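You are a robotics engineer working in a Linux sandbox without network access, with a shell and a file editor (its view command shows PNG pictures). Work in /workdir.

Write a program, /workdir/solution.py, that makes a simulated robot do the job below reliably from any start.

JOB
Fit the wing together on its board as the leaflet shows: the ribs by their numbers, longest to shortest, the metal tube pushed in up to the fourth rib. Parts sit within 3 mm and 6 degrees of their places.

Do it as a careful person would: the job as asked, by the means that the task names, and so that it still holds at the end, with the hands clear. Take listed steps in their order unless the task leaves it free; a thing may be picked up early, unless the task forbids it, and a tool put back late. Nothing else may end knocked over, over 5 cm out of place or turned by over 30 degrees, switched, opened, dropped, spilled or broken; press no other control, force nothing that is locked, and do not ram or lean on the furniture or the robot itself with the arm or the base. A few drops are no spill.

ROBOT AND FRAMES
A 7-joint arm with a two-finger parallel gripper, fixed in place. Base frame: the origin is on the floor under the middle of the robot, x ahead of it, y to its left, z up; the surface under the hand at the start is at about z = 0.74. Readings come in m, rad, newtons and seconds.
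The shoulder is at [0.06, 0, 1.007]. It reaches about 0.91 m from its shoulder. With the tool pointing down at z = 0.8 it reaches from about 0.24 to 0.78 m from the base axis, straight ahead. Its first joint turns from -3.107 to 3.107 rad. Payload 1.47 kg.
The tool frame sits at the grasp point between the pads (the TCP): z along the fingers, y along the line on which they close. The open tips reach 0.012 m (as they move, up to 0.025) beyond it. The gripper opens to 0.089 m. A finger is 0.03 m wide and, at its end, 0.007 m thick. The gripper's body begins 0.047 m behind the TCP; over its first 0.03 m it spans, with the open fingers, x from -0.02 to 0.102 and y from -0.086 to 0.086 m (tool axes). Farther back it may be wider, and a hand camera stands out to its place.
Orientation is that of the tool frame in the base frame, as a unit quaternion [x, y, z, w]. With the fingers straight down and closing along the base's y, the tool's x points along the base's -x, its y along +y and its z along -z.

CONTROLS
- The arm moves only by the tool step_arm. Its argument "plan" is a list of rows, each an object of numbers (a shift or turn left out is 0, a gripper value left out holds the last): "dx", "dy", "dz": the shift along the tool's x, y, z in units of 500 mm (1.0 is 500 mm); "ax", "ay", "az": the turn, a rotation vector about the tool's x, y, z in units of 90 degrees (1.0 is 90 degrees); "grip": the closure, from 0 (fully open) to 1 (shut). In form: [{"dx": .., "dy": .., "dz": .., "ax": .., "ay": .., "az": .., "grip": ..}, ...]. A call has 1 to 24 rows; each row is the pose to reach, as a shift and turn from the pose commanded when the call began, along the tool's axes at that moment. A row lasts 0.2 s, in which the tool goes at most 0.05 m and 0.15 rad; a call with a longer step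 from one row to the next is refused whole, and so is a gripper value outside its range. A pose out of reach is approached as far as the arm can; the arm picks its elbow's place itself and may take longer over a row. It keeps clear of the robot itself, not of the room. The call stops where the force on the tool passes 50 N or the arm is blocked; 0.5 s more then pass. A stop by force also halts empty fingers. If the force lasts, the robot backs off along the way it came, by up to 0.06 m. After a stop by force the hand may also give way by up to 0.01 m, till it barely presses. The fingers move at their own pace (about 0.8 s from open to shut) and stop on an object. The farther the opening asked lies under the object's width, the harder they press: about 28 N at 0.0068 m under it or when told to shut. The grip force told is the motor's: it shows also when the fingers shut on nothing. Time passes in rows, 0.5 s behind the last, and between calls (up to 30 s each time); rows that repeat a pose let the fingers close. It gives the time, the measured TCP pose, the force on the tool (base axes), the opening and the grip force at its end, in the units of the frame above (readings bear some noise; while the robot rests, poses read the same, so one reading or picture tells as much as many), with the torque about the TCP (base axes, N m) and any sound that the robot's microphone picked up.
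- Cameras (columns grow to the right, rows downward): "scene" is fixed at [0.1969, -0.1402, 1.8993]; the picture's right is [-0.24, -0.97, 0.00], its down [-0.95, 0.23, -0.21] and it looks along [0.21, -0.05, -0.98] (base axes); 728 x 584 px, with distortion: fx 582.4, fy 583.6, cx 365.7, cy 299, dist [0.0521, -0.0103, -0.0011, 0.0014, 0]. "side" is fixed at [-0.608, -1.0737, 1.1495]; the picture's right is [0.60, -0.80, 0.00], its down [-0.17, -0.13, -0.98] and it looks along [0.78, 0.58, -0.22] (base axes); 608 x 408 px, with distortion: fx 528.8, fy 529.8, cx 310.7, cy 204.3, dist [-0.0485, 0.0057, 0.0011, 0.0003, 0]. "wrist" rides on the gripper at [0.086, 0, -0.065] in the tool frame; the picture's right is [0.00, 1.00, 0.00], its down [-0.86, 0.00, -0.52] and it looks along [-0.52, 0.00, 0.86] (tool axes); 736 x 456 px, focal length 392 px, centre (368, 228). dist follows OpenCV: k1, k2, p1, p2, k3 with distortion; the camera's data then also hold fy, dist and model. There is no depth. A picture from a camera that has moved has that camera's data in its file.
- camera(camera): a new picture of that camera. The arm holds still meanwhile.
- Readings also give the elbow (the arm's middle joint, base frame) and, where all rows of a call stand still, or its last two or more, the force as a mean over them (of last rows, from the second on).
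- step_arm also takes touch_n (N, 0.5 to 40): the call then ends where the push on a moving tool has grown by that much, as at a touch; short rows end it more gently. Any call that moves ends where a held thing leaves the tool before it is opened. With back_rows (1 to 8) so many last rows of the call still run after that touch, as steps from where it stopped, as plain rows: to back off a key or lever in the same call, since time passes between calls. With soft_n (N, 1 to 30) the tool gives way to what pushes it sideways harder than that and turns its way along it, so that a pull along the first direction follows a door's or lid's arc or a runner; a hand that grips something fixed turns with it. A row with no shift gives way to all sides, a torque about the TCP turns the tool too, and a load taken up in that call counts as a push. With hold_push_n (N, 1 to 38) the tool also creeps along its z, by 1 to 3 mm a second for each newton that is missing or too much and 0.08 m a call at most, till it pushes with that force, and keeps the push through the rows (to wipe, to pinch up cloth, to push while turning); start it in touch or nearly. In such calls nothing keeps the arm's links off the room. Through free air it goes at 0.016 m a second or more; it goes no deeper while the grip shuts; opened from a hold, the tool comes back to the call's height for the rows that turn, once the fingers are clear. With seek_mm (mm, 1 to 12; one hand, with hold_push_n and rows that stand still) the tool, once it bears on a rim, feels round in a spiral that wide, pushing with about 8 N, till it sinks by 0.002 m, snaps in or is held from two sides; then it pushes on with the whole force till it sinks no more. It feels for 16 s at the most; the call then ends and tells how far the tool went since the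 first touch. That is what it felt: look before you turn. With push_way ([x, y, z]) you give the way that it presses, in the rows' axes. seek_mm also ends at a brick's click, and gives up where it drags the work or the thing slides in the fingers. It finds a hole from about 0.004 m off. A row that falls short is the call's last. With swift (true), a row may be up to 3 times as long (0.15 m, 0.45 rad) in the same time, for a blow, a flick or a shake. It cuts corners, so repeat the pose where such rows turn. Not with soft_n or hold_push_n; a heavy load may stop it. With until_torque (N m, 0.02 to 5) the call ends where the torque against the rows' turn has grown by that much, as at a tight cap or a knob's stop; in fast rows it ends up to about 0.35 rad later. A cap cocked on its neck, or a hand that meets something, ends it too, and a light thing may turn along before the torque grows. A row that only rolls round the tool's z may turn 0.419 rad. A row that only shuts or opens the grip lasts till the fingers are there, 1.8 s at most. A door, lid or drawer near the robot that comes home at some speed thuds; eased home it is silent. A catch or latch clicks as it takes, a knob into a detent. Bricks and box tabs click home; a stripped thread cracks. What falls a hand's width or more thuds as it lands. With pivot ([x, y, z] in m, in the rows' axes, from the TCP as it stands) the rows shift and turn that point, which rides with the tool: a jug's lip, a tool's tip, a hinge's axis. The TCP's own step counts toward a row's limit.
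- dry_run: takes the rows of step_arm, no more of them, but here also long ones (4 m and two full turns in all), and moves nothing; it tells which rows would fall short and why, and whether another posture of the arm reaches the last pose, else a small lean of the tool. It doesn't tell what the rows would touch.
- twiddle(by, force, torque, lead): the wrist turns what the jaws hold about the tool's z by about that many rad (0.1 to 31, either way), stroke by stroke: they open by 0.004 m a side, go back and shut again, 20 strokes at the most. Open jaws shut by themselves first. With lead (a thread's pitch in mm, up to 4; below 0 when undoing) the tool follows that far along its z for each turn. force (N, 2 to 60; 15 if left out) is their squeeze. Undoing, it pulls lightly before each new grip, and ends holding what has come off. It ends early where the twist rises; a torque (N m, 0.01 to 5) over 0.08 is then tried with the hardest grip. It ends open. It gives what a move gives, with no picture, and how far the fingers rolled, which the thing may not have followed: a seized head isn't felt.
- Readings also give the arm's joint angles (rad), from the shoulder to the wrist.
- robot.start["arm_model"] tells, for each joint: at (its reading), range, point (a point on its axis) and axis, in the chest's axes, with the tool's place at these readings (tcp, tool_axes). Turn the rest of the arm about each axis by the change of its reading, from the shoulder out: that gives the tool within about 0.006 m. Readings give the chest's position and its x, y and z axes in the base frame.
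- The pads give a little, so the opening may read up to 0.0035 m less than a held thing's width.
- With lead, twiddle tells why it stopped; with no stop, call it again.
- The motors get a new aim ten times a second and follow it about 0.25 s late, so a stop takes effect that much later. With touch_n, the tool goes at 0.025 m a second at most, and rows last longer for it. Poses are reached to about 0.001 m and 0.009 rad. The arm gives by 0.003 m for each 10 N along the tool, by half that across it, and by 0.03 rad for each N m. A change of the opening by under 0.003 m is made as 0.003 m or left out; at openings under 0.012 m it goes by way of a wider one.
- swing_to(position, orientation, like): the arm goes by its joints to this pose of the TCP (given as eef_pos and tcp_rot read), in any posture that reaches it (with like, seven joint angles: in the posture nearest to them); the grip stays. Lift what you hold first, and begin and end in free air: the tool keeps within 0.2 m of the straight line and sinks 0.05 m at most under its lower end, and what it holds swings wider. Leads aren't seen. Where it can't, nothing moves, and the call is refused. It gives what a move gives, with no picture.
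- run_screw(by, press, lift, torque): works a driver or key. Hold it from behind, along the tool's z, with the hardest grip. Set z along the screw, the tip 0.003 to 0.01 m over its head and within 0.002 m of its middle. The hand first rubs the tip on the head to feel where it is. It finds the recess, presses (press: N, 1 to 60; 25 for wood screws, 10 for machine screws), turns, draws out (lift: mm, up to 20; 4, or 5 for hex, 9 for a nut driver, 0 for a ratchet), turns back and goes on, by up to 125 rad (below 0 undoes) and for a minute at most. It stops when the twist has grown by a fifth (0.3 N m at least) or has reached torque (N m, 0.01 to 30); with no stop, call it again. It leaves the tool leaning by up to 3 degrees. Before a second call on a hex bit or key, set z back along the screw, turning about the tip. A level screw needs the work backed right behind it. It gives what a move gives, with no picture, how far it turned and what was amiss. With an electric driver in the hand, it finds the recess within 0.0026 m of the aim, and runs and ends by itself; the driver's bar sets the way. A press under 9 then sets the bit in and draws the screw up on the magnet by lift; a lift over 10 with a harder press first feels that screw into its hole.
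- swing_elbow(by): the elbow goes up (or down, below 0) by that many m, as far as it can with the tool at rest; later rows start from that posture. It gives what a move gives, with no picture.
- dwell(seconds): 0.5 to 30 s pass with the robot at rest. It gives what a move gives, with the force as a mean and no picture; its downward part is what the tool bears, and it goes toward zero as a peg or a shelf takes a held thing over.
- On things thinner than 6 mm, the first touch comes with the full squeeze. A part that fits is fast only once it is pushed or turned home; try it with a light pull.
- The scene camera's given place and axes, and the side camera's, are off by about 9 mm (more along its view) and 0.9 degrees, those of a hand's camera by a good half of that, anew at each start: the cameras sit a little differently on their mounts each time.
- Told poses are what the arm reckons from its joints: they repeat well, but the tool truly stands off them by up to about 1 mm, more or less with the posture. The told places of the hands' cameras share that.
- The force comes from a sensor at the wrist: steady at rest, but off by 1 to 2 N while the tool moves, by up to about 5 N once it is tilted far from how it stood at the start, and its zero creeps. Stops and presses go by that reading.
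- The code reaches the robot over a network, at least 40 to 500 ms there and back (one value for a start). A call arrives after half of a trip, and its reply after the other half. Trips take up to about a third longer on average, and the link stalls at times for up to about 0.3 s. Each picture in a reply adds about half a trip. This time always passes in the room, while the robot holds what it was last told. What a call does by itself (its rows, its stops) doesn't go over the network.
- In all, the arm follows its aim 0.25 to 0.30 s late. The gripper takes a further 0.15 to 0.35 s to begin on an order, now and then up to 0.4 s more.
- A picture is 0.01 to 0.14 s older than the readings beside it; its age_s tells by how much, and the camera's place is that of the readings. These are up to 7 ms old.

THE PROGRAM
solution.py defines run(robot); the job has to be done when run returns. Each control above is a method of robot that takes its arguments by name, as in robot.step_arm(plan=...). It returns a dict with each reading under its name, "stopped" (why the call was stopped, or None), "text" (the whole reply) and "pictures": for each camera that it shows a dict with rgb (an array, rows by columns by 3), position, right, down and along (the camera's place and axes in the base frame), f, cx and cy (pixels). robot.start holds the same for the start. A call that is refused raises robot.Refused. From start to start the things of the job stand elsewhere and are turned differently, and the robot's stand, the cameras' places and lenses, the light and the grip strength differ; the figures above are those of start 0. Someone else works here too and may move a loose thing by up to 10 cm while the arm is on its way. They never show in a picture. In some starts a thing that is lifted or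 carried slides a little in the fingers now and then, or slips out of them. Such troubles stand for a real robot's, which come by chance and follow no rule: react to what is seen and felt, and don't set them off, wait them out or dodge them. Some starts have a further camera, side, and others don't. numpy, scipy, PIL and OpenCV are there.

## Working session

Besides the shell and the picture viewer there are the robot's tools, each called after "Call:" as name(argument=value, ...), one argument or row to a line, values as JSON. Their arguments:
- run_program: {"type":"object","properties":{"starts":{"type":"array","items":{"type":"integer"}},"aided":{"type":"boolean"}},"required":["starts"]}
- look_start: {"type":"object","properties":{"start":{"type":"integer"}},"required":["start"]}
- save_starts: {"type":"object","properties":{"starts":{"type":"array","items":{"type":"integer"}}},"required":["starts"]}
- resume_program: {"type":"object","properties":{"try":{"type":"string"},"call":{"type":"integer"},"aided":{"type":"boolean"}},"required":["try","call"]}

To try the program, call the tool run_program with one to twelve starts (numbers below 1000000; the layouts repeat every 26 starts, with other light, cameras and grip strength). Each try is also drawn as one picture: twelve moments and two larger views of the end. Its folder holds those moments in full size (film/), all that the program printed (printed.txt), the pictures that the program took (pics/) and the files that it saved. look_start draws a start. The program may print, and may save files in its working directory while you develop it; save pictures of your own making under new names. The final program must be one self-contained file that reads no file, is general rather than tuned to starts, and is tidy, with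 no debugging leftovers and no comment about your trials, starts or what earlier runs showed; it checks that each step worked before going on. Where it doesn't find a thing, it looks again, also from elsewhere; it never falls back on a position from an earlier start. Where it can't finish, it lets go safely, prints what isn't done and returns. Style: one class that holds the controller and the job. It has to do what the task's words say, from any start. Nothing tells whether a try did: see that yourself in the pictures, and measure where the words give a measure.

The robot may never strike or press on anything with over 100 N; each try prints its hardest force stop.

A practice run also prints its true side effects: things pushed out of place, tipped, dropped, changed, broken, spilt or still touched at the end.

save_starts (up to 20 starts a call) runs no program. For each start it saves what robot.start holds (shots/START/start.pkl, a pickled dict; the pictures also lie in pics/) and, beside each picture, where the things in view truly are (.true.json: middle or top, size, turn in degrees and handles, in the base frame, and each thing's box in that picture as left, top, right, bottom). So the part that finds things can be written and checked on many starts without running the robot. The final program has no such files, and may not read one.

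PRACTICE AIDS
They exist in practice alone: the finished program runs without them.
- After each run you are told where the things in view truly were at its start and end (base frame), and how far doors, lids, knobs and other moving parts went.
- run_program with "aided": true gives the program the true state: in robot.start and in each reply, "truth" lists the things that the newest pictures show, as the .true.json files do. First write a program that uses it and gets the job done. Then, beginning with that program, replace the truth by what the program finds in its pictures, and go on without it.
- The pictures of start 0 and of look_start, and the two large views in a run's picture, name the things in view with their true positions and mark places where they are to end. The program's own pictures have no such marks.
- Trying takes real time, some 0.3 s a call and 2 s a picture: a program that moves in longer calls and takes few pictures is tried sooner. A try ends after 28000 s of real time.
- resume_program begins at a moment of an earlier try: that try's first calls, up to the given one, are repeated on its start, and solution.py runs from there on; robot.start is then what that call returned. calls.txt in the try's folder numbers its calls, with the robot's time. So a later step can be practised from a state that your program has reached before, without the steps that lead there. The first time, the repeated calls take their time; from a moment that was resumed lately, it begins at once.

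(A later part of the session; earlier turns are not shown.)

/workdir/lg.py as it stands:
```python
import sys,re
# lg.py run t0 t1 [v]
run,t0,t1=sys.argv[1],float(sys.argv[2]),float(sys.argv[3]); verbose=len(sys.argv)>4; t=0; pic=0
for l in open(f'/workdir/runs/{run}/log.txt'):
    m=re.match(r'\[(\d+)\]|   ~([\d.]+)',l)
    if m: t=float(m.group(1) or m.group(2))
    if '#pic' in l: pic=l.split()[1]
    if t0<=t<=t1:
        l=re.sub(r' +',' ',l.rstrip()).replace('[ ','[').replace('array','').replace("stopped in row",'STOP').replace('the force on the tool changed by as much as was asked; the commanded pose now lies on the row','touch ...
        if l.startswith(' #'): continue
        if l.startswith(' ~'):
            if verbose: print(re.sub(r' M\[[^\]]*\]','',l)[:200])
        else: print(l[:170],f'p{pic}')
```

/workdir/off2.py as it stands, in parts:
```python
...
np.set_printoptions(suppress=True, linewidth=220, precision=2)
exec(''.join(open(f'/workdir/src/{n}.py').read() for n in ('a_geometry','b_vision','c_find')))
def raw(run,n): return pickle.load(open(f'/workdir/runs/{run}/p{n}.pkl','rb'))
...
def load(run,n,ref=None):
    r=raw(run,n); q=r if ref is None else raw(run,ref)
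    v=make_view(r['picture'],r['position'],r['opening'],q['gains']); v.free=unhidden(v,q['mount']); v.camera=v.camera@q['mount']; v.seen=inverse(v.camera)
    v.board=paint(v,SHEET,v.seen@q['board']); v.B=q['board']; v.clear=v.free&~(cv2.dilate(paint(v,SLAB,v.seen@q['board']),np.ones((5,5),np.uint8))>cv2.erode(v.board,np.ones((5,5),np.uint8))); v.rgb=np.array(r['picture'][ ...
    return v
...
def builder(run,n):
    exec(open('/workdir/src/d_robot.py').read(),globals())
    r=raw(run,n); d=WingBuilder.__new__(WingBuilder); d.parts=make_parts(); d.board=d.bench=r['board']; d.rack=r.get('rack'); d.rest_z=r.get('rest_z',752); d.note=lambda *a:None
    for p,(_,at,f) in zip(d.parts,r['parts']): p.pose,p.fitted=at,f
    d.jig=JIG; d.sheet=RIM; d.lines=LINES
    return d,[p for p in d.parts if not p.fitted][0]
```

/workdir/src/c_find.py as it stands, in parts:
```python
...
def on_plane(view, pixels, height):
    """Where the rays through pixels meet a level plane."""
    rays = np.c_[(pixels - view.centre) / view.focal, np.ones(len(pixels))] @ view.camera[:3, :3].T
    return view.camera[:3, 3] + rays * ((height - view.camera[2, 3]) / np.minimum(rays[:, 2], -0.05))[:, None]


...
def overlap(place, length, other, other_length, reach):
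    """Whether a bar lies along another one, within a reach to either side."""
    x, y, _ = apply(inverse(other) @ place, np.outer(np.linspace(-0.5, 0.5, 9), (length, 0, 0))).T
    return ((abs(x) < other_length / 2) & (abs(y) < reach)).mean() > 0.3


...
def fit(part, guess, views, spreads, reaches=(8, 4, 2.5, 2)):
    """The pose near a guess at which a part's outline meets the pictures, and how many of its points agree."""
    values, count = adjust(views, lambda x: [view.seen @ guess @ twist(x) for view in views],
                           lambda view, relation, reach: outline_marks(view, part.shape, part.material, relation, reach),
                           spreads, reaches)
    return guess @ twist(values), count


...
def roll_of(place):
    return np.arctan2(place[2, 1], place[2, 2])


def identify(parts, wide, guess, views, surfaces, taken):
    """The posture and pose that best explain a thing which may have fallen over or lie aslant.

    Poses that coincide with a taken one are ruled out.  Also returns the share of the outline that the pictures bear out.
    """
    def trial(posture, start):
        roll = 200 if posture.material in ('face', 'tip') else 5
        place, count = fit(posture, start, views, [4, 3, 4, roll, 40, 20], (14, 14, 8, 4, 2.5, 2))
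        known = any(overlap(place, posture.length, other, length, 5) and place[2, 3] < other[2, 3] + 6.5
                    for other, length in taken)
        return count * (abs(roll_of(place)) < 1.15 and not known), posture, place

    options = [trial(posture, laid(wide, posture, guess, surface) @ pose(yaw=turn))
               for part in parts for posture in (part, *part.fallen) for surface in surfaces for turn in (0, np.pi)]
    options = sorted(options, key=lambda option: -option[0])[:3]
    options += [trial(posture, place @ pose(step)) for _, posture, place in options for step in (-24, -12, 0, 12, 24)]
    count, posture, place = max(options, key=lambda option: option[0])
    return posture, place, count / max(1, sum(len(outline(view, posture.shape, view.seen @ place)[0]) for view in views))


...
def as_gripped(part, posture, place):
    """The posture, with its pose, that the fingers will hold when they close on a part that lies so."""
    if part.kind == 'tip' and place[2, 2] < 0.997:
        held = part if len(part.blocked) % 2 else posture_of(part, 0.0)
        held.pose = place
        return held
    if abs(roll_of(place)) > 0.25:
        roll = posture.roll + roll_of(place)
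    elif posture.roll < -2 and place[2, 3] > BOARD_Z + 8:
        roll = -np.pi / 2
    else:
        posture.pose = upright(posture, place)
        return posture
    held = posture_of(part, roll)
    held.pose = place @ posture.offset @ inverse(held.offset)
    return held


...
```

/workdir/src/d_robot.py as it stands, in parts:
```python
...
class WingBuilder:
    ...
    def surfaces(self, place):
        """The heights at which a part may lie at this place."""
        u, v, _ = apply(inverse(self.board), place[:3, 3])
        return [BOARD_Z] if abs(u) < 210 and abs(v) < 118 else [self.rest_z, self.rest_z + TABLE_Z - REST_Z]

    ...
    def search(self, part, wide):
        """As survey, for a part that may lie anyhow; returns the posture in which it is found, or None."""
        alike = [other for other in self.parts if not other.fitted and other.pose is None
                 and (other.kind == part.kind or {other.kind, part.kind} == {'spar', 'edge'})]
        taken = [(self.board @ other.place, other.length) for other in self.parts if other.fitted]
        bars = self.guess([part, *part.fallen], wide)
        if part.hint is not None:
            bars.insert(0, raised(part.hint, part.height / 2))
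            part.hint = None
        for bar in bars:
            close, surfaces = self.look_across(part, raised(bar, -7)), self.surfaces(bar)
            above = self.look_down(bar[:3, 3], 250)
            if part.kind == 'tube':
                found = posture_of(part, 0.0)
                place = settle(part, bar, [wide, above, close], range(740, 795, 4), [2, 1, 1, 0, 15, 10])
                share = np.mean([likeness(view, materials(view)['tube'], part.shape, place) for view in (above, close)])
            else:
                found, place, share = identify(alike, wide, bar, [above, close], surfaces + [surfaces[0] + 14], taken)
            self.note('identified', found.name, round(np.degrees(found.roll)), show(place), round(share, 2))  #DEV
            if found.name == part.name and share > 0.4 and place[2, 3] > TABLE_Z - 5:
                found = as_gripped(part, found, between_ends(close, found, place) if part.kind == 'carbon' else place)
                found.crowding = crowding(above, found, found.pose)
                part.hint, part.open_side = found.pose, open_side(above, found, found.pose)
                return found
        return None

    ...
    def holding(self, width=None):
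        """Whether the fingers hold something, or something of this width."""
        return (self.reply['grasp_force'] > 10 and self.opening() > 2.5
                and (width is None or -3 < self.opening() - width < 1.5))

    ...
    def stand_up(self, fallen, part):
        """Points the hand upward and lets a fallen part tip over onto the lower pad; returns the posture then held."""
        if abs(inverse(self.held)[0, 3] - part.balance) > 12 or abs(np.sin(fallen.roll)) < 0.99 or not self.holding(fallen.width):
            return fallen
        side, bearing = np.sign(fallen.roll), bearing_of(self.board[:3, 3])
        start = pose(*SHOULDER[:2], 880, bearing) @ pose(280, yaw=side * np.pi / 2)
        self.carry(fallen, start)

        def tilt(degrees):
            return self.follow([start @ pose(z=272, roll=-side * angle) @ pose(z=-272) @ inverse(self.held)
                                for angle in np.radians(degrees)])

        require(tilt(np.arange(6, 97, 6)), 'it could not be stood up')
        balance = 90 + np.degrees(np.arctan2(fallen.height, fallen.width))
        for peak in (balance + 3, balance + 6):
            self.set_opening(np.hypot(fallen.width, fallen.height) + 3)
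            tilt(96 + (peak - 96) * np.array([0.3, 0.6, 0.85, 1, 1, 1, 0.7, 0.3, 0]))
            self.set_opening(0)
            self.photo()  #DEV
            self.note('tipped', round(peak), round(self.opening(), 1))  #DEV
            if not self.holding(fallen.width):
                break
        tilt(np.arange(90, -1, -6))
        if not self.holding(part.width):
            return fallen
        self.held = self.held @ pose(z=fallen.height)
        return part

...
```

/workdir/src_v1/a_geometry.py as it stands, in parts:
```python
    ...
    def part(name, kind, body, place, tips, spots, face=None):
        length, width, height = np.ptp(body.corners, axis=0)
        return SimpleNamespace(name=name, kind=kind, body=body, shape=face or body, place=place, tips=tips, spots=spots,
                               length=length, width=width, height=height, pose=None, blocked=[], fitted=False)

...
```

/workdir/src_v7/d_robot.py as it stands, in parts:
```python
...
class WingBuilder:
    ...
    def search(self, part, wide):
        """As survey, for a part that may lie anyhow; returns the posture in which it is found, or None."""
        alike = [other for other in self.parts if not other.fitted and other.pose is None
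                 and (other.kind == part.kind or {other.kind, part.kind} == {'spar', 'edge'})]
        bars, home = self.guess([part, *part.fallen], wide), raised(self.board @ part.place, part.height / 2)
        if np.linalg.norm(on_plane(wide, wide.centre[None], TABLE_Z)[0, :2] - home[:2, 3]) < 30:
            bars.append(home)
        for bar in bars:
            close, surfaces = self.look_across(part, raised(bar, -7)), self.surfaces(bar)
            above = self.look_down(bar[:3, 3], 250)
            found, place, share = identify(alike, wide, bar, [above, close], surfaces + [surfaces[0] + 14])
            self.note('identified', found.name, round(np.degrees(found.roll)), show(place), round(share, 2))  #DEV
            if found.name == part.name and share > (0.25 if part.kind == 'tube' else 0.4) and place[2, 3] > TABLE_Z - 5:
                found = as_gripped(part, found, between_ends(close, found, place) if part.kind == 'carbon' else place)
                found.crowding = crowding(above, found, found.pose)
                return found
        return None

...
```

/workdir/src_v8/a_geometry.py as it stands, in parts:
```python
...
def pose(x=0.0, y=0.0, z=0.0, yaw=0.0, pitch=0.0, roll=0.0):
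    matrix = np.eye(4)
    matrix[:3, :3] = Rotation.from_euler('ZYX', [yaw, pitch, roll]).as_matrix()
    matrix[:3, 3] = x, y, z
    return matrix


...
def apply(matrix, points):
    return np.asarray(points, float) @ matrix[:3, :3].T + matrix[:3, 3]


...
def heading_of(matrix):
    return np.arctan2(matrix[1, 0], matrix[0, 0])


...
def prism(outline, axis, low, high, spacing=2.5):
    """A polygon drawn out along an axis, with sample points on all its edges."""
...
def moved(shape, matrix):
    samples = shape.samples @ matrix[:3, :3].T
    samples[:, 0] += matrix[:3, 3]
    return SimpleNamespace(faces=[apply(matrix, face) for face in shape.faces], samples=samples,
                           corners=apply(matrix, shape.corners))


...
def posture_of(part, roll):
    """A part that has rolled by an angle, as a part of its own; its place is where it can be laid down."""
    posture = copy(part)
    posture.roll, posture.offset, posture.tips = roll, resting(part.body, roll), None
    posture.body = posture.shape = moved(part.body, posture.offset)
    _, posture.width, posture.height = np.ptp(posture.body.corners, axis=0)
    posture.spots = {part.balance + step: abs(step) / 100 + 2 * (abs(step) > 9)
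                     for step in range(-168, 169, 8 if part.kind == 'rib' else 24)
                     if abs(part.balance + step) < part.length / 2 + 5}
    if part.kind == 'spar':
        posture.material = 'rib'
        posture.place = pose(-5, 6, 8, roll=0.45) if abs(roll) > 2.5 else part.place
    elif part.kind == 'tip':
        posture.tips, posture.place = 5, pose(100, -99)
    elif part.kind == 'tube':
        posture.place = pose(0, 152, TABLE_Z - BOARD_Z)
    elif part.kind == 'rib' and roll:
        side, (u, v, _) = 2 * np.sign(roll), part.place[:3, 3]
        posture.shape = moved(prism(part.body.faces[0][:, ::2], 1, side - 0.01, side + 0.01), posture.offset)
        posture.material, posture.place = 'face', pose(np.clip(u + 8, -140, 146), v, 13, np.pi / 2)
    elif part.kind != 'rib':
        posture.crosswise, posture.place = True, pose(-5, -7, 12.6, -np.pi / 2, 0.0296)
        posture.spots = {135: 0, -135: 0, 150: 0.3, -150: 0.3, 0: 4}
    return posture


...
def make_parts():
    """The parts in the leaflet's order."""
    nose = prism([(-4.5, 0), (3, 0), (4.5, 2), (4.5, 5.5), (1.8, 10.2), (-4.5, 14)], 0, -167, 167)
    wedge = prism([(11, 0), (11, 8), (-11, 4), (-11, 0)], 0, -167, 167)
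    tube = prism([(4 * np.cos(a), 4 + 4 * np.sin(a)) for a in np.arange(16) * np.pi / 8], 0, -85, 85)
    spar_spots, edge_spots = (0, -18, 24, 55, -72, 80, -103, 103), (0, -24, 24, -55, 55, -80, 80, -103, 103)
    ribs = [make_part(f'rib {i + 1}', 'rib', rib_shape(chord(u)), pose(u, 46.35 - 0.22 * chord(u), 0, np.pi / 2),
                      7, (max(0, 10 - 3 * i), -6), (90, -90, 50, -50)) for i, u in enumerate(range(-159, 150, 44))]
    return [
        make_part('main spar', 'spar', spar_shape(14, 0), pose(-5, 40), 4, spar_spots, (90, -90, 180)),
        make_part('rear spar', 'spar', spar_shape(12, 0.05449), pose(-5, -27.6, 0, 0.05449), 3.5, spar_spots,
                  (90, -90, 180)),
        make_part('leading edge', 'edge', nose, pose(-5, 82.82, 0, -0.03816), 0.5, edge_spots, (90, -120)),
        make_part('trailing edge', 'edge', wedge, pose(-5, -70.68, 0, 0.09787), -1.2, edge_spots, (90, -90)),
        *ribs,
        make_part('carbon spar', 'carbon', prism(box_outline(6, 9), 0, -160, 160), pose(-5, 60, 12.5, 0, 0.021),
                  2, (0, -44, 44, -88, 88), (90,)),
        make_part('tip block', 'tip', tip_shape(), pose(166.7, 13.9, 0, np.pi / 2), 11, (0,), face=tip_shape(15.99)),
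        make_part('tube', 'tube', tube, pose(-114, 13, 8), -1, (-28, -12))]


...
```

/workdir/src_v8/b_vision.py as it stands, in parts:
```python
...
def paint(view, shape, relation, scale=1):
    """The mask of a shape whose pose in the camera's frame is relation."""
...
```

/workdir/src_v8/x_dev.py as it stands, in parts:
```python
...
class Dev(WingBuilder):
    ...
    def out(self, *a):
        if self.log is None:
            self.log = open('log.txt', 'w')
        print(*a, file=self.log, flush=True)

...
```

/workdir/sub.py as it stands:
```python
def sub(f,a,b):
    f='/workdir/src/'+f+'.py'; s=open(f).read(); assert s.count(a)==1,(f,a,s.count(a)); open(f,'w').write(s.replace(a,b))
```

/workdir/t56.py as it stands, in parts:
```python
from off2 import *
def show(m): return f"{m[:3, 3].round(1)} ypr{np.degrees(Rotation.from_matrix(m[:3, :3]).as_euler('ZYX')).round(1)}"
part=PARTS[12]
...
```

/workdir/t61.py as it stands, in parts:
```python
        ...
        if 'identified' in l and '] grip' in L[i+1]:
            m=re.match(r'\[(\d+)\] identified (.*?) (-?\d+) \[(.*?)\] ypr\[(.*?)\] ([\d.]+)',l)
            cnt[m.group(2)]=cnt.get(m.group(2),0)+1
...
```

```bash
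cd /workdir && python - <<'E'
from sub import sub
sub('c_find', '''def identify(parts, wide, guess, views, surfaces, taken):
    """The posture and pose that best explain a thing which may have fallen over or lie aslant.

    Poses that coincide with a taken one are ruled out.  Also returns the share of the outline that the pictures bear out.
    """
    def trial(posture, start):
        roll = 200 if posture.material in ('face', 'tip') else 5
        place, count = fit(posture, start, views, [4, 3, 4, roll, 40, 20], (14, 14, 8, 4, 2.5, 2))
        known = any(overlap(place, posture.length, other, length, 5) and place[2, 3] < other[2, 3] + 6.5
                    for other, length in taken)
        return count * (abs(roll_of(place)) < 1.15 and not known), posture, place
''', '''def in_wing(view, shape, place):
    """Whether a silhouette lies mainly on parts that are fitted."""
    mask = (paint(view, shape, view.seen @ place) > 0) & view.free
    return view.wing[mask].sum() > 0.74 * mask.sum()


def identify(parts, wide, guess, views, surfaces):
    """The posture and pose that best explain a loose thing, which may have fallen over or lie aslant.

    Also returns the share of the outline that the pictures bear out.
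    """
    def trial(posture, start):
        roll = 200 if posture.kind == 'tip' or posture.kind == 'rib' and posture.roll else 5
        place, count = fit(posture, start, views, [4, 3, 4, roll, 40, 20], (14, 14, 8, 4, 2.5, 2))
        edge_on = posture.material == 'face' and abs(posture.roll + roll_of(place)) < 0.5
        wrong = edge_on or abs(roll_of(place)) > 1.15 or any(in_wing(view, posture.shape, place) for view in views)
        return 0 if wrong else count, posture, place
''')
sub('d_robot', '''        taken = [(self.board @ other.place, other.length) for other in self.parts if other.fitted]
''', '')
sub('d_robot', "surfaces + [surfaces[0] + 14], taken)", "surfaces + [surfaces[0] + 14])")
sub('a_geometry', '''        side, (u, v, _) = 2 * np.sign(roll), part.place[:3, 3]
        posture.shape = moved(prism(part.body.faces[0][:, ::2], 1, side - 0.01, side + 0.01), posture.offset)
        posture.material, posture.place = 'face', pose(np.clip(u + 8, -140, 146), v, 13, np.pi / 2)
''', '''        side, (u, v, _) = 2 * np.sign(roll), part.place[:3, 3]
        posture.place = pose(np.clip(u + 12, -140, 140), v - 7, 13, np.pi / 2)
        if abs(roll) > 0.7:
            posture.material = 'face'
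            posture.shape = moved(prism(part.body.faces[0][:, ::2], 1, side - 0.01, side + 0.01), posture.offset)
''')
sub('a_geometry', '''                      7, (max(0, 10 - 3 * i), -6), (90, -90, 50, -50)) for i, u in enumerate(range(-159, 150, 44))]''',
'''                      7, (max(0, 10 - 3 * i), -6), (90, -90, 50, -50, 25, -25))
            for i, u in enumerate(range(-159, 150, 44))]''')
sub('d_robot', '''        """Points the hand upward and lets a fallen part tip over onto the lower pad; returns the posture then held."""
''', '''        """Points the hand upward and lets a fallen part tip over onto the lower pad; returns the posture then held.

        A part that only leant has been righted by the fingers as they shut.
        """
        if abs(fallen.roll) < 1.35 and self.holding(part.width):
            self.held[1, 3] = 0
            return part
''')
E
cat > t62.py <<'E'
from off2 import *
import re,sys
def show(m): return f"{m[:3, 3].round(1)} ypr{np.degrees(Rotation.from_matrix(m[:3, :3]).as_euler('ZYX')).round(1)}".replace('  ',' ')
cases=[]
for f in sorted(glob.glob('/workdir/runs/03*/log.txt')):
    run=f.split('/')[3]
    L=open(f).read().split('\n'); pic=0; cnt={}; wide=0
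    for i,l in enumerate(L):
        if '#pic' in l: pic=int(l.split()[1])
        if 'guesses' in l: wide=pic
        if '=====' in l: want=l.split('===== ')[1]
        if 'identified rib' in l:
            cnt[want]=cnt.get(want,0)+1
            if cnt[want]<=(6 if run in('032_start81','032_start78') else 2): cases.append((run,wide,pic,want,l))
for run,wide,pic,want,l in cases[int(sys.argv[1])::2]:
    d,_=builder(run,pic); w,c,a=load(run,wide),load(run,pic-1),load(run,pic)
    m=re.match(r'\[(\d+)\] identified (.*?) (-?\d+) \[(.*?)\] ypr\[(.*?)\] ([\d.]+)',l)
    point=on_plane(a,a.centre[None],756)[0]; point=apply(a.camera,(0,0,250)); bar=pose(*point,heading_of(c.tool)+np.pi/2)
    alike=[p for p in d.parts if p.kind=='rib' and not p.fitted and p.pose is None]
    s=d.surfaces(bar); t0=time.time()
    po,pl,sh=identify(alike,w,bar,[a,c],s+[s[0]+14])
    print(run.replace('_start','/'),pic,want,'| old',m.group(2)[4:],round(int(m.group(3))+float(m.group(5).split()[2])),' '.join(m.group(4).split()),m.group(6),'| new',po.name[4:],round(np.degrees(po.roll)),round(np.degrees(po.roll+roll_of(pl))),*pl[:3,3].round(1),round(sh,2),f'{time.time()-t0:.0f}s',flush=True)
E
(python t62.py 0 > o0.txt & python t62.py 1 > o1.txt; wait); cat o0.txt o1.txt | sort
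```

```text
030/1 61 rib 8 | old 8 0 515.5 -289.6 739.8 0.38 | new 8 25 -11 527.3 -298.0 737.2 0.43 3s
030/1 63 rib 8 | old 8 90 458.2 13.9 773.7 0.91 | new 8 -25 -76 453.7 26.4 761.9 0.3 2s
030/11 62 rib 7 | old 7 90 454.3 34.1 772.8 0.73 | new 7 90 91 454.3 34.1 772.8 0.73 2s
030/11 67 rib 7 | old 7 0 409.9 -283.9 725.6 0.37 | new 7 -25 -28 408.8 -287.4 736.8 0.42 3s
030/2 56 rib 1 | old 1 90 182. 565.1 740.4 0.97 | new 1 90 90 182.0 565.1 740.4 0.97 4s
030/2 61 rib 1 | old 1 89 275.6 473.8 773.6 0.87 | new 1 90 89 275.6 473.8 773.6 0.87 2s
030/2 84 rib 7 | old 7 91 217.1 579.1 742.3 0.96 | new 7 90 91 217.1 579.1 742.3 0.96 3s
030/2 89 rib 7 | old 7 0 628.5 253.3 736.9 0.33 | new 7 -25 -10 619.0 241.3 736.6 0.42 3s
030/41 59 rib 3 | old 3 0 526.4 -404.4 722. 0.34 | new 3 25 19 505.4 -388.7 732.0 0.41 4s
030/41 61 rib 3 | old 3 0 438.7 -28.9 769.1 0.81 | new 3 0 0 438.7 -28.9 769.1 0.81 2s
030/41 71 rib 4 | old 4 0 506. -387. 732.6 0.3 | new 4 -25 -23 543.2 -406.3 732.8 0.37 3s
030/41 73 rib 4 | old 4 0 440.5 -73.4 766.4 0.57 | new 4 25 3 437.1 -77.8 767.0 0.6 2s
030/43 42 rib 2 | old 2 0 486.9 197.6 760.6 0.96 | new 2 0 0 486.9 197.6 760.6 0.96 2s
030/43 76 rib 3 | old 3 0 554.4 274.4 736.3 0.51 | new 3 25 -1 551.8 269.6 737.8 0.52 3s
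030/43 80 rib 3 | old 3 0 433.3 71.1 766.7 0.71 | new 3 -25 0 433.3 76.2 768.2 0.7 2s
030/45 57 rib 7 | old 7 0 436.1 194.3 740.2 0.99 | new 7 25 -1 436.7 189.7 741.4 1.0 4s
030/46 50 rib 3 | old 3 102 208.7 565.5 743.3 0.98 | new 3 90 102 208.7 565.5 743.3 0.98 3s
030/46 55 rib 3 | old 3 90 331.9 421.3 773.5 0.89 | new 3 90 90 331.9 421.3 773.5 0.88 3s
030/48 50 rib 3 | old 3 0 279.8 440.4 740. 0.51 | new 3 0 0 279.8 440.4 740.0 0.51 3s
030/48 54 rib 3 | old 3 0 279.9 440.2 739.7 0.5 | new 3 0 0 279.9 440.2 739.8 0.5 3s
030/49 51 rib 5 | old 5 90 310.2 449.2 768.8 0.91 | new 5 50 90 310.2 449.2 768.8 0.91 2s
030/49 55 rib 5 | old 5 120 311.5 442.3 777.3 0.94 | new 5 90 120 311.5 442.3 777.3 0.94 2s
030/9 48 rib 4 | old 4 0 170.4 580.9 740.3 0.99 | new 4 25 0 173.4 576.9 741.7 0.99 3s
031/50 102 rib 8 | old 8 0 424.8 -294. 734.2 0.28 | new 8 25 25 418.2 -295.3 740.2 0.4 3s
031/50 46 rib 2 | old 2 45 441. 300.6 755.1 0.82 | new 2 90 45 441.0 300.6 755.1 0.82 3s
031/50 50 rib 2 | old 2 42 443.8 301.8 745.6 0.78 | new 2 50 42 443.7 301.8 745.6 0.78 3s
031/50 67 rib 3 | old 3 0 430.6 186.2 760.6 0.9 | new 3 0 0 430.6 186.2 760.6 0.9 2s
031/50 83 rib 7 | old 7 90 471.8 261.1 740.2 0.99 | new 7 90 90 471.8 261.1 740.2 0.99 3s
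031/50 91 rib 8 | old 8 1 429.7 -292.9 732.5 0.29 | new 8 25 24 433.2 -292.5 737.7 0.41 3s
031/54 110 rib 8 | old 8 0 489. 278.9 777.8 0.35 | new 8 25 0 488.7 272.4 778.2 0.44 2s
031/54 112 rib 8 | old 8 -1 607.5 239.9 729.4 0.28 | new 8 25 24 625.0 255.6 736.5 0.44 3s
031/54 42 rib 2 | old 2 0 238.6 519.8 759.5 0.9 | new 2 25 0 242.7 516.5 761.0 0.93 2s
031/54 49 rib 3 | old 3 0 186.1 547.4 740.2 0.99 | new 3 0 0 186.1 547.4 740.2 0.99 3s
031/54 65 rib 7 | old 7 65 385.5 375.1 776. 0.95 | new 7 90 65 385.5 375.1 776.0 0.95 2s
031/54 70 rib 7 | old 7 90 454.4 304.3 773.1 0.75 | new 7 90 90 454.4 304.3 773.0 0.75 2s
031/61 42 rib 2 | old 2 -90 172.4 585. 740.2 0.99 | new 2 -90 -90 172.4 585.0 740.2 0.99 3s
031/61 46 rib 2 | old 2 -91 172.5 585. 740.3 0.99 | new 2 -50 -91 176.5 580.0 734.8 0.99 3s
031/61 61 rib 4 | old 4 0 207.9 546.9 760.3 0.92 | new 4 25 0 211.0 543.0 761.7 0.93 2s
031/63 39 rib 1 | old 1 89 481.2 342.3 750.9 0.94 | new 1 90 89 481.2 342.3 750.9 0.94 3s
031/63 44 rib 1 | old 1 90 430.9 91.9 773.8 0.89 | new 1 90 90 430.9 91.9 773.9 0.89 2s
031/63 58 rib 4 | old 4 0 423.3 -285.6 733.5 0.31 | new 4 -25 -15 426.4 -285.6 733.1 0.39 3s
031/63 69 rib 4 | old 4 0 446.4 -290.2 781.6 0.33 | new 4 -25 39 426.7 -275.0 771.3 0.38 3s
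032/67 48 rib 4 | old 4 90 521.2 159.3 740.3 0.99 | new 4 90 90 521.2 159.3 740.3 0.99 3s
032/67 53 rib 4 | old 4 90 433.8 -79.3 773.5 0.91 | new 4 90 90 433.8 -79.3 773.6 0.9 2s
032/67 67 rib 5 | old 5 0 500.6 159.4 740.3 0.9 | new 5 25 0 500.7 154.6 741.6 0.9 3s
032/69 45 rib 3 | old 3 0 496. 184.4 761.2 0.95 | new 3 0 0 496.0 184.4 761.2 0.95 2s
032/70 39 rib 1 | old 1 92 525.2 390.4 753.3 0.99 | new 1 90 93 525.2 390.4 753.3 0.99 3s
032/70 44 rib 1 | old 1 89 429.4 190.5 773.3 0.88 | new 1 90 89 429.4 190.5 773.3 0.88 2s
032/71 45 rib 3 | old 3 -91 414.5 290.7 750.6 0.96 | new 3 -90 -91 414.5 290.7 750.6 0.96 3s
032/71 50 rib 3 | old 3 -91 432.1 12.2 773. 0.91 | new 3 -90 -91 432.1 12.2 773.0 0.91 2s
032/72 105 rib 4 | old 4 0 550.6 214.2 732.8 0.32 | new 4 -25 -15 550.0 213.9 732.6 0.37 3s
032/72 107 rib 4 | old 4 -1 330.3 440.6 773.1 0.55 | new 4 25 -1 333.8 437.0 774.5 0.56 2s
032/72 54 rib 1 | old 1 0 258.2 483.2 766.8 0.68 | new 1 0 0 257.5 482.5 766.6 0.67 2s
032/78 55 rib 4 | old 4 0 419.4 -394.3 733.5 0.31 | new 4 25 28 432.8 -386.4 774.3 0.46 3s
032/78 57 rib 4 | old 4 26 509.9 -241.6 766.8 0.41 | new 4 -90 -132 505.7 -249.2 764.2 0.35 2s
032/78 61 rib 4 | old 4 23 510.9 -229.8 768. 0.41 | new 4 -90 -129 506.8 -243.2 764.3 0.38 2s
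032/78 65 rib 4 | old 4 22 498.6 -222.9 769.8 0.39 | new 4 -90 -129 506.8 -242.8 764.1 0.39 2s
032/78 67 rib 4 | old 4 0 433.3 -386.7 722.9 0.35 | new 4 25 29 432.9 -388.7 774.5 0.45 3s
032/78 69 rib 4 | old 4 -42 511.6 -192.5 755.1 0.41 | new 4 50 41 503.5 -226.8 756.6 0.27 2s
032/79 56 rib 4 | old 4 70 467.7 181.4 763.7 0.93 | new 4 90 70 467.7 181.4 763.7 0.93 2s
032/79 61 rib 4 | old 4 0 426.3 20.9 772.4 0.69 | new 4 25 0 426.2 16.0 773.7 0.68 2s
032/79 83 rib 8 | old 8 0 487.8 278.2 740.1 0.98 | new 8 25 1 487.3 274.0 741.1 0.98 3s
032/80 68 rib 8 | old 8 90 281.6 481.6 773.4 0.87 | new 8 90 90 281.6 481.6 773.4 0.87 2s
032/80 72 rib 8 | old 8 90 281.6 481.7 773.4 0.91 | new 8 90 90 281.7 481.7 773.3 0.91 2s
032/81 51 rib 5 | old 5 91 230.2 578.1 740.3 0.98 | new 5 90 91 230.2 578.1 740.3 0.99 3s
032/81 56 rib 5 | old 5 0 383.4 352.1 757.3 0.27 | new 5 25 33 390.4 366.0 763.8 0.61 2s
032/81 58 rib 5 | old 5 0 555.9 255.6 748.4 0.4 | new 5 -25 -40 537.6 234.7 743.7 0.42 3s
032/81 60 rib 5 | old 5 4 597.5 150.9 735.7 0.46 | new 5 25 30 593.3 152.4 745.7 0.37 3s
032/81 64 rib 5 | old 5 0 584.9 154.4 730.7 0.36 | new 5 -25 -30 612.1 137.6 744.9 0.39 3s
032/81 66 rib 5 | old 5 0 590.8 247. 723.4 0.35 | new 5 -25 -20 575.9 221.0 734.4 0.39 3s
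032/82 52 rib 3 | old 3 83 238.2 534.1 753.6 0.95 | new 3 90 83 238.2 534.1 753.6 0.95 3s
032/82 68 rib 5 | old 5 89 329.4 456.9 768.5 0.92 | new 5 50 89 329.4 456.9 768.5 0.92 2s
032/82 73 rib 5 | old 5 91 430.1 326.6 773.1 0.9 | new 5 90 91 430.1 326.6 773.1 0.9 2s
```

```bash
cd /workdir && python - <<'E'
from sub import sub
sub('c_find', '''def in_wing(view, shape, place):
    """Whether a silhouette lies mainly on parts that are fitted."""
    mask = (paint(view, shape, view.seen @ place) > 0) & view.free
    return view.wing[mask].sum() > 0.74 * mask.sum()
''', '''def in_wing(views, shape, place):
    """Whether a shape's silhouettes lie mainly on parts that are fitted."""
    masks = [(paint(view, shape, view.seen @ place) > 0) & view.free for view in views]
    return np.mean([view.wing[mask].sum() / max(1, mask.sum()) for view, mask in zip(views, masks)]) > 0.7
''')
sub('c_find', "any(in_wing(view, posture.shape, place) for view in views)", "in_wing(views, posture.shape, place)")
sub('c_find', '''        return held
    if abs(roll_of(place)) > 0.25:
''', '''        return held
    if abs(posture.roll + roll_of(place)) < 0.25:
        posture, place = part, place @ posture.offset
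    if abs(roll_of(place)) > 0.25:
''')
sub('d_robot', "and share > 0.4 and", "and share > (0.48 if part.kind == 'rib' else 0.4) and")
E
sed -i "s/cases\[int(sys.argv\[1\])::2\]/[c for c in cases if c[0] in ('030_start1','032_start78','032_start81','030_start11','031_start54')][int(sys.argv[1])::2]/" t62.py; (python t62.py 0 > o0.txt & python t62.py 1 > o1.txt; wait); cat o0.txt o1.txt | sort; python lg.py 032_start70 1000 1500 | grep -v "=====" | cut -c1-160
```

```text
030/1 61 rib 8 | old 8 0 515.5 -289.6 739.8 0.38 | new 8 25 -11 527.3 -298.0 737.2 0.43 3s
030/1 63 rib 8 | old 8 90 458.2 13.9 773.7 0.91 | new 8 90 90 458.2 13.9 773.7 0.91 2s
030/11 62 rib 7 | old 7 90 454.3 34.1 772.8 0.73 | new 7 90 91 454.3 34.1 772.8 0.73 2s
030/11 67 rib 7 | old 7 0 409.9 -283.9 725.6 0.37 | new 7 -25 -28 408.8 -287.4 736.8 0.42 3s
031/54 110 rib 8 | old 8 0 489. 278.9 777.8 0.35 | new 8 25 0 488.7 272.4 778.2 0.44 2s
031/54 112 rib 8 | old 8 -1 607.5 239.9 729.4 0.28 | new 8 25 24 625.0 255.6 736.5 0.44 2s
031/54 42 rib 2 | old 2 0 238.6 519.8 759.5 0.9 | new 2 25 0 242.7 516.5 761.0 0.93 2s
031/54 49 rib 3 | old 3 0 186.1 547.4 740.2 0.99 | new 3 0 0 186.1 547.4 740.2 0.99 3s
031/54 65 rib 7 | old 7 65 385.5 375.1 776. 0.95 | new 7 90 65 385.5 375.1 776.0 0.95 2s
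031/54 70 rib 7 | old 7 90 454.4 304.3 773.1 0.75 | new 7 90 90 454.4 304.3 773.0 0.75 2s
032/78 55 rib 4 | old 4 0 419.4 -394.3 733.5 0.31 | new 4 25 28 432.8 -386.4 774.3 0.46 3s
032/78 57 rib 4 | old 4 26 509.9 -241.6 766.8 0.41 | new 4 -90 -132 505.7 -249.2 764.2 0.35 2s
032/78 61 rib 4 | old 4 23 510.9 -229.8 768. 0.41 | new 4 -90 -129 506.8 -243.2 764.3 0.38 2s
032/78 65 rib 4 | old 4 22 498.6 -222.9 769.8 0.39 | new 4 -90 -129 506.8 -242.8 764.1 0.39 2s
032/78 67 rib 4 | old 4 0 433.3 -386.7 722.9 0.35 | new 4 25 29 432.9 -388.7 774.5 0.45 3s
032/78 69 rib 4 | old 4 -42 511.6 -192.5 755.1 0.41 | new 4 -90 -110 512.1 -189.4 772.5 0.32 2s
032/81 51 rib 5 | old 5 91 230.2 578.1 740.3 0.98 | new 5 90 91 230.2 578.1 740.3 0.99 3s
032/81 56 rib 5 | old 5 0 383.4 352.1 757.3 0.27 | new 5 25 33 390.4 366.0 763.8 0.61 2s
032/81 58 rib 5 | old 5 0 555.9 255.6 748.4 0.4 | new 5 -25 -40 537.6 234.7 743.7 0.42 3s
032/81 60 rib 5 | old 5 4 597.5 150.9 735.7 0.46 | new 5 25 30 593.3 152.4 745.7 0.37 3s
032/81 64 rib 5 | old 5 0 584.9 154.4 730.7 0.36 | new 5 -25 -30 612.1 137.6 744.9 0.39 3s
032/81 66 rib 5 | old 5 0 590.8 247. 723.4 0.35 | new 5 -25 -20 575.9 221.0 734.4 0.39 3s
[1015] lowered [-0.2 -0.7 -2.7 -0. 7.5 1.4] p110
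[1028] guesses [(1.74, ([578., 35.])), (1.69, ([338., 58.]))] p111
[1033] measured tube 0 [579.4 38.8 752.2] ypr[90. -0. 0.] 0.6 True p112
[1033] grip 0.0 [-28. 0. 23.8] ypr[0. 0. 180.] [579.4 10.8 775.9] ypr[90. 0. 180.] 8.0 p112
[1040] hover [-0. 0.3 0. -0. -0. 1.2] 27 p113
[1045] TROUBLE tube the fingers did not get round it p113
[1055] guesses [(1.78, ([577., 34.]))] p114
[1066] identified tube 0 [577.1 32.8 738.5] ypr[-89.8 0. 0. ] 0.78 p116
[1066] grip 0.0 [0. 0. 23.8] ypr[0. 0. 180.] [577.1 32.8 762.3] ypr[-89.8 0. 180. ] 8.0 p116
[1076] hover [-0. -0.4 0. 0. 0. -5.7] 58 p117
[1089] lowered [-0.3 -0.1 -1.6 1.4 0. 2.8] p117
[1100] guesses [(1.78, ([579., 52.]))] p118
[1105] measured tube 0 [579.4 46.6 752.2] ypr[90.1 0. 0. ] 0.6 True p119
[1105] grip 0.0 [-28. 0. 23.8] ypr[0. 0. 180.] [579.4 18.6 775.9] ypr[90.1 0. 180. ] 8.0 p119
[1113] hover [-0. 0.1 0. -0. -0. 0.9] 26 p120
[1117] TROUBLE tube the fingers did not get round it p120
[1128] guesses [(1.69, ([577., 51.])), (1.74, ([333., 98.]))] p121
[1139] identified tube 0 [577. 50.8 738.5] ypr[-89.8 0. 0. ] 0.79 p123
[1139] grip 0.0 [0. 0. 23.8] ypr[0. 0. 180.] [577. 50.8 762.3] ypr[-89.8 0. 180. ] 8.0 p123
[1149] hover [-0. -0.1 0. 0. 0. -9.1] 66 p124
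[1162] lowered [0. -0.2 -1.4 2.8 0. 1.4] p124
[1173] guesses [(1.71, ([578., 52.]))] p125
[1179] measured tube 0 [577.4 52.1 740.2] ypr[91.7 -0. 0. ] 0.62 True p126
[1179] grip 0.0 [-28. 0. 23.8] ypr[0. 0. 180.] [578.2 24.1 763.9] ypr[91.7 0. 180. ] 8.0 p126
[1186] hover [0. 0.4 -0. -0. -0. -19.1] 53 p127
[1192] TROUBLE tube the fingers did not get round it p127
[1204] guesses [(1.79, ([617., -28.])), (1.78, ([335., 88.]))] p128
[1215] identified tube 0 [555.8 16.9 708.9] ypr[-90.6 21.5 -0.9] 0.0 p130
[1229] identified tube 0 [618.3 -27.8 740. ] ypr[90. 0. 0.] 0.82 p132
[1229] grip 3.62 [0. 0. 23.8] ypr[0. 0. 180.] [611.3 -27.8 763.6] ypr[90. 0. 162.8] 8.0 p132
[1237] hover [0. 1.1 -0. -0. -0. 1.8] 68 p133
[1242] TROUBLE tube the fingers did not get round it p133
[1253] guesses [(1.48, ([629., -68.]))] p134
[1267] identified tube 0 [628.5 -28.3 735.2] ypr[91.1 3.9 0. ] 0.49 p136
[1285] TROUBLE tube it lay against something and is drawn away p136
[1295] guesses [(1.69, ([627., -28.]))] p137
[1310] identified tube 0 [625.5 -26.5 737.9] ypr[91.1 3.9 -0. ] 0.65 p139
[1310] grip 6.15 [0. 0. 23.8] ypr[0. 0. 180.] [618.4 -25. 761.4] ypr[91.1 3.9 162.8] 8.0 p139
[1318] hover [-0. -1.2 -0. -0. -0. -40. ] 63 p140
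[1322] TROUBLE tube the fingers did not get round it p140
[1332] guesses [(1.74, ([626., -28.]))] p141
[1347] identified tube 0 [626.5 -27.5 739. ] ypr[90.6 0.4 -0. ] 0.73 p143
[1347] grip 8.59 [-24. 0. 23.8] ypr[0. 0. 180.] [619.2 -3.5 762.6] ypr[-89.4 0. -162.8] 8.0 p143
[1357] hover [0. -0.4 -0. 0. -0. -1.5] 56 p144
[1362] TROUBLE tube the fingers did not get round it p144
[1374] guesses [] p145
[1389] identified tube 0 [635.5 -48.1 731.6] ypr[92.6 3.4 -0.1] 0.31 p147
[1399] guesses [(1.54, ([629., -41.]))] p148
[1412] identified tube 0 [636. -31.6 728.7] ypr[91. 9. 0.] 0.35 p150
[1417] swing refused it found no way there; nothing moved p150
[1419] guesses [(1.54, ([626., -37.]))] p151
[1432] identified tube 0 [635. -30.2 733.5] ypr[91.9 3.9 0.1] 0.33 p153
[1439] guesses [(1.65, ([237., 110.]))] p154
[1442] swing refused it found no way there; nothing moved p154
[1449] identified tube 0 [224. 118.6 731.3] ypr[90. -2.6 0. ] 0.0 p156
[1460] guesses [] p157
[1466] guesses [] p158
[1474] guesses [] p159
[1485] guesses [] p160
[1491] guesses [] p161
[1497] guesses [] p162
```

```bash
cd /workdir && cat build.sh && ls && wc -l src/*.py && sh build.sh && tail -30 solution.py
```

```text
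cd /workdir && cat src/a_geometry.py src/b_vision.py src/c_find.py src/d_robot.py src/x_dev.py > solution.py && python -m pyflakes solution.py 2>/dev/null; python -c "import ast;ast.parse(open('/workdir/solution.py').read())"
base.py
build.sh
cal.py
cal_006_start11.npy
cal_006_start11.pkl
cal_007_start0.npy
cal_007_start0.pkl
carb2.pkl
carbon_pics.pkl
crept.pkl
geo.py
lay.py
layouts.pkl
lg.py
mkresume.py
o0.txt
o1.txt
off.py
off2.py
pics
rect.py
rib_pics.pkl
runs
sheet.py
shots
solution.py
src
src_v1
src_v2
src_v3
src_v4
src_v5
src_v6
src_v7
src_v8
start0
sub.py
t1.py
t10.py
t11.py
t12.py
t13.py
t14.py
t15.py
t16.py
t17.py
t18.py
t19.py
t2.py
t20.py
t21.py
t22.py
t23.py
t24.py
t25.py
t26.py
t27.py
t28.py
t29.py
t3.py
t30.py
t31.py
t32.py
t33.py
t34.py
t35.py
t36.py
t37.py
t38.py
t39.py
t4.py
t40.py
t41.py
t42.py
t43.py
t44.py
t45.py
t46.py
t47.py
t48.py
t49.py
t5.py
t50.py
t51.py
t52.py
t53.py
t54.py
t55.py
t56.py
t57.py
t58.py
t59.py
t6.py
t60.py
t61.py
t62.py
t7.py
t8.py
t9.py
v
   349 src/a_geometry.py
   254 src/b_vision.py
   345 src/c_find.py
   738 src/d_robot.py
   103 src/x_dev.py
    21 src/y_exp.py
    96 src/y_phys.py
    59 src/y_survey.py
  1965 total
            s = pickle.loads(base64.b64decode(STATE))
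            d.mount, d.board, d.bench, d.gains, d.rest_z = s['mount'], s['board'], s['board'], s['gains'], s.get('rest_z', REST_Z)
            d.rack = s.get('rack')
            todo = []
            for p, (_, at, fitted) in zip(d.parts, s['parts']):
                p.fitted = fitted
                if not fitted:
                    todo.append(p)
                    p.pose = at if len(todo) > 1 else None
            todo[0].last_seen = d.aim[:2, 3]
            install = d.install
            done = [p.name for p in d.parts if p.fitted]
            def some(part):
                if part.name in done:
                    return done.remove(part.name)
                if part.name not in [p.name for p in todo[:s["count"]]]:
                    raise Enough('enough')
                install(part)
            d.install = some
        if DROPS:
            rng = np.random.default_rng(zlib.crc32(repr(robot.start['eef_pos']).encode()))
            d.drops = {}
            for name in DROPS(rng):
                d.drops.setdefault(str(name), []).append(round(float(rng.uniform(0.05, 0.95)), 2))
            print('drops', d.drops)
        EXPERIMENT(d) if EXPERIMENT else d.work()
    except Enough as e:
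        print(e)
    except Exception:
        traceback.print_exc()
```

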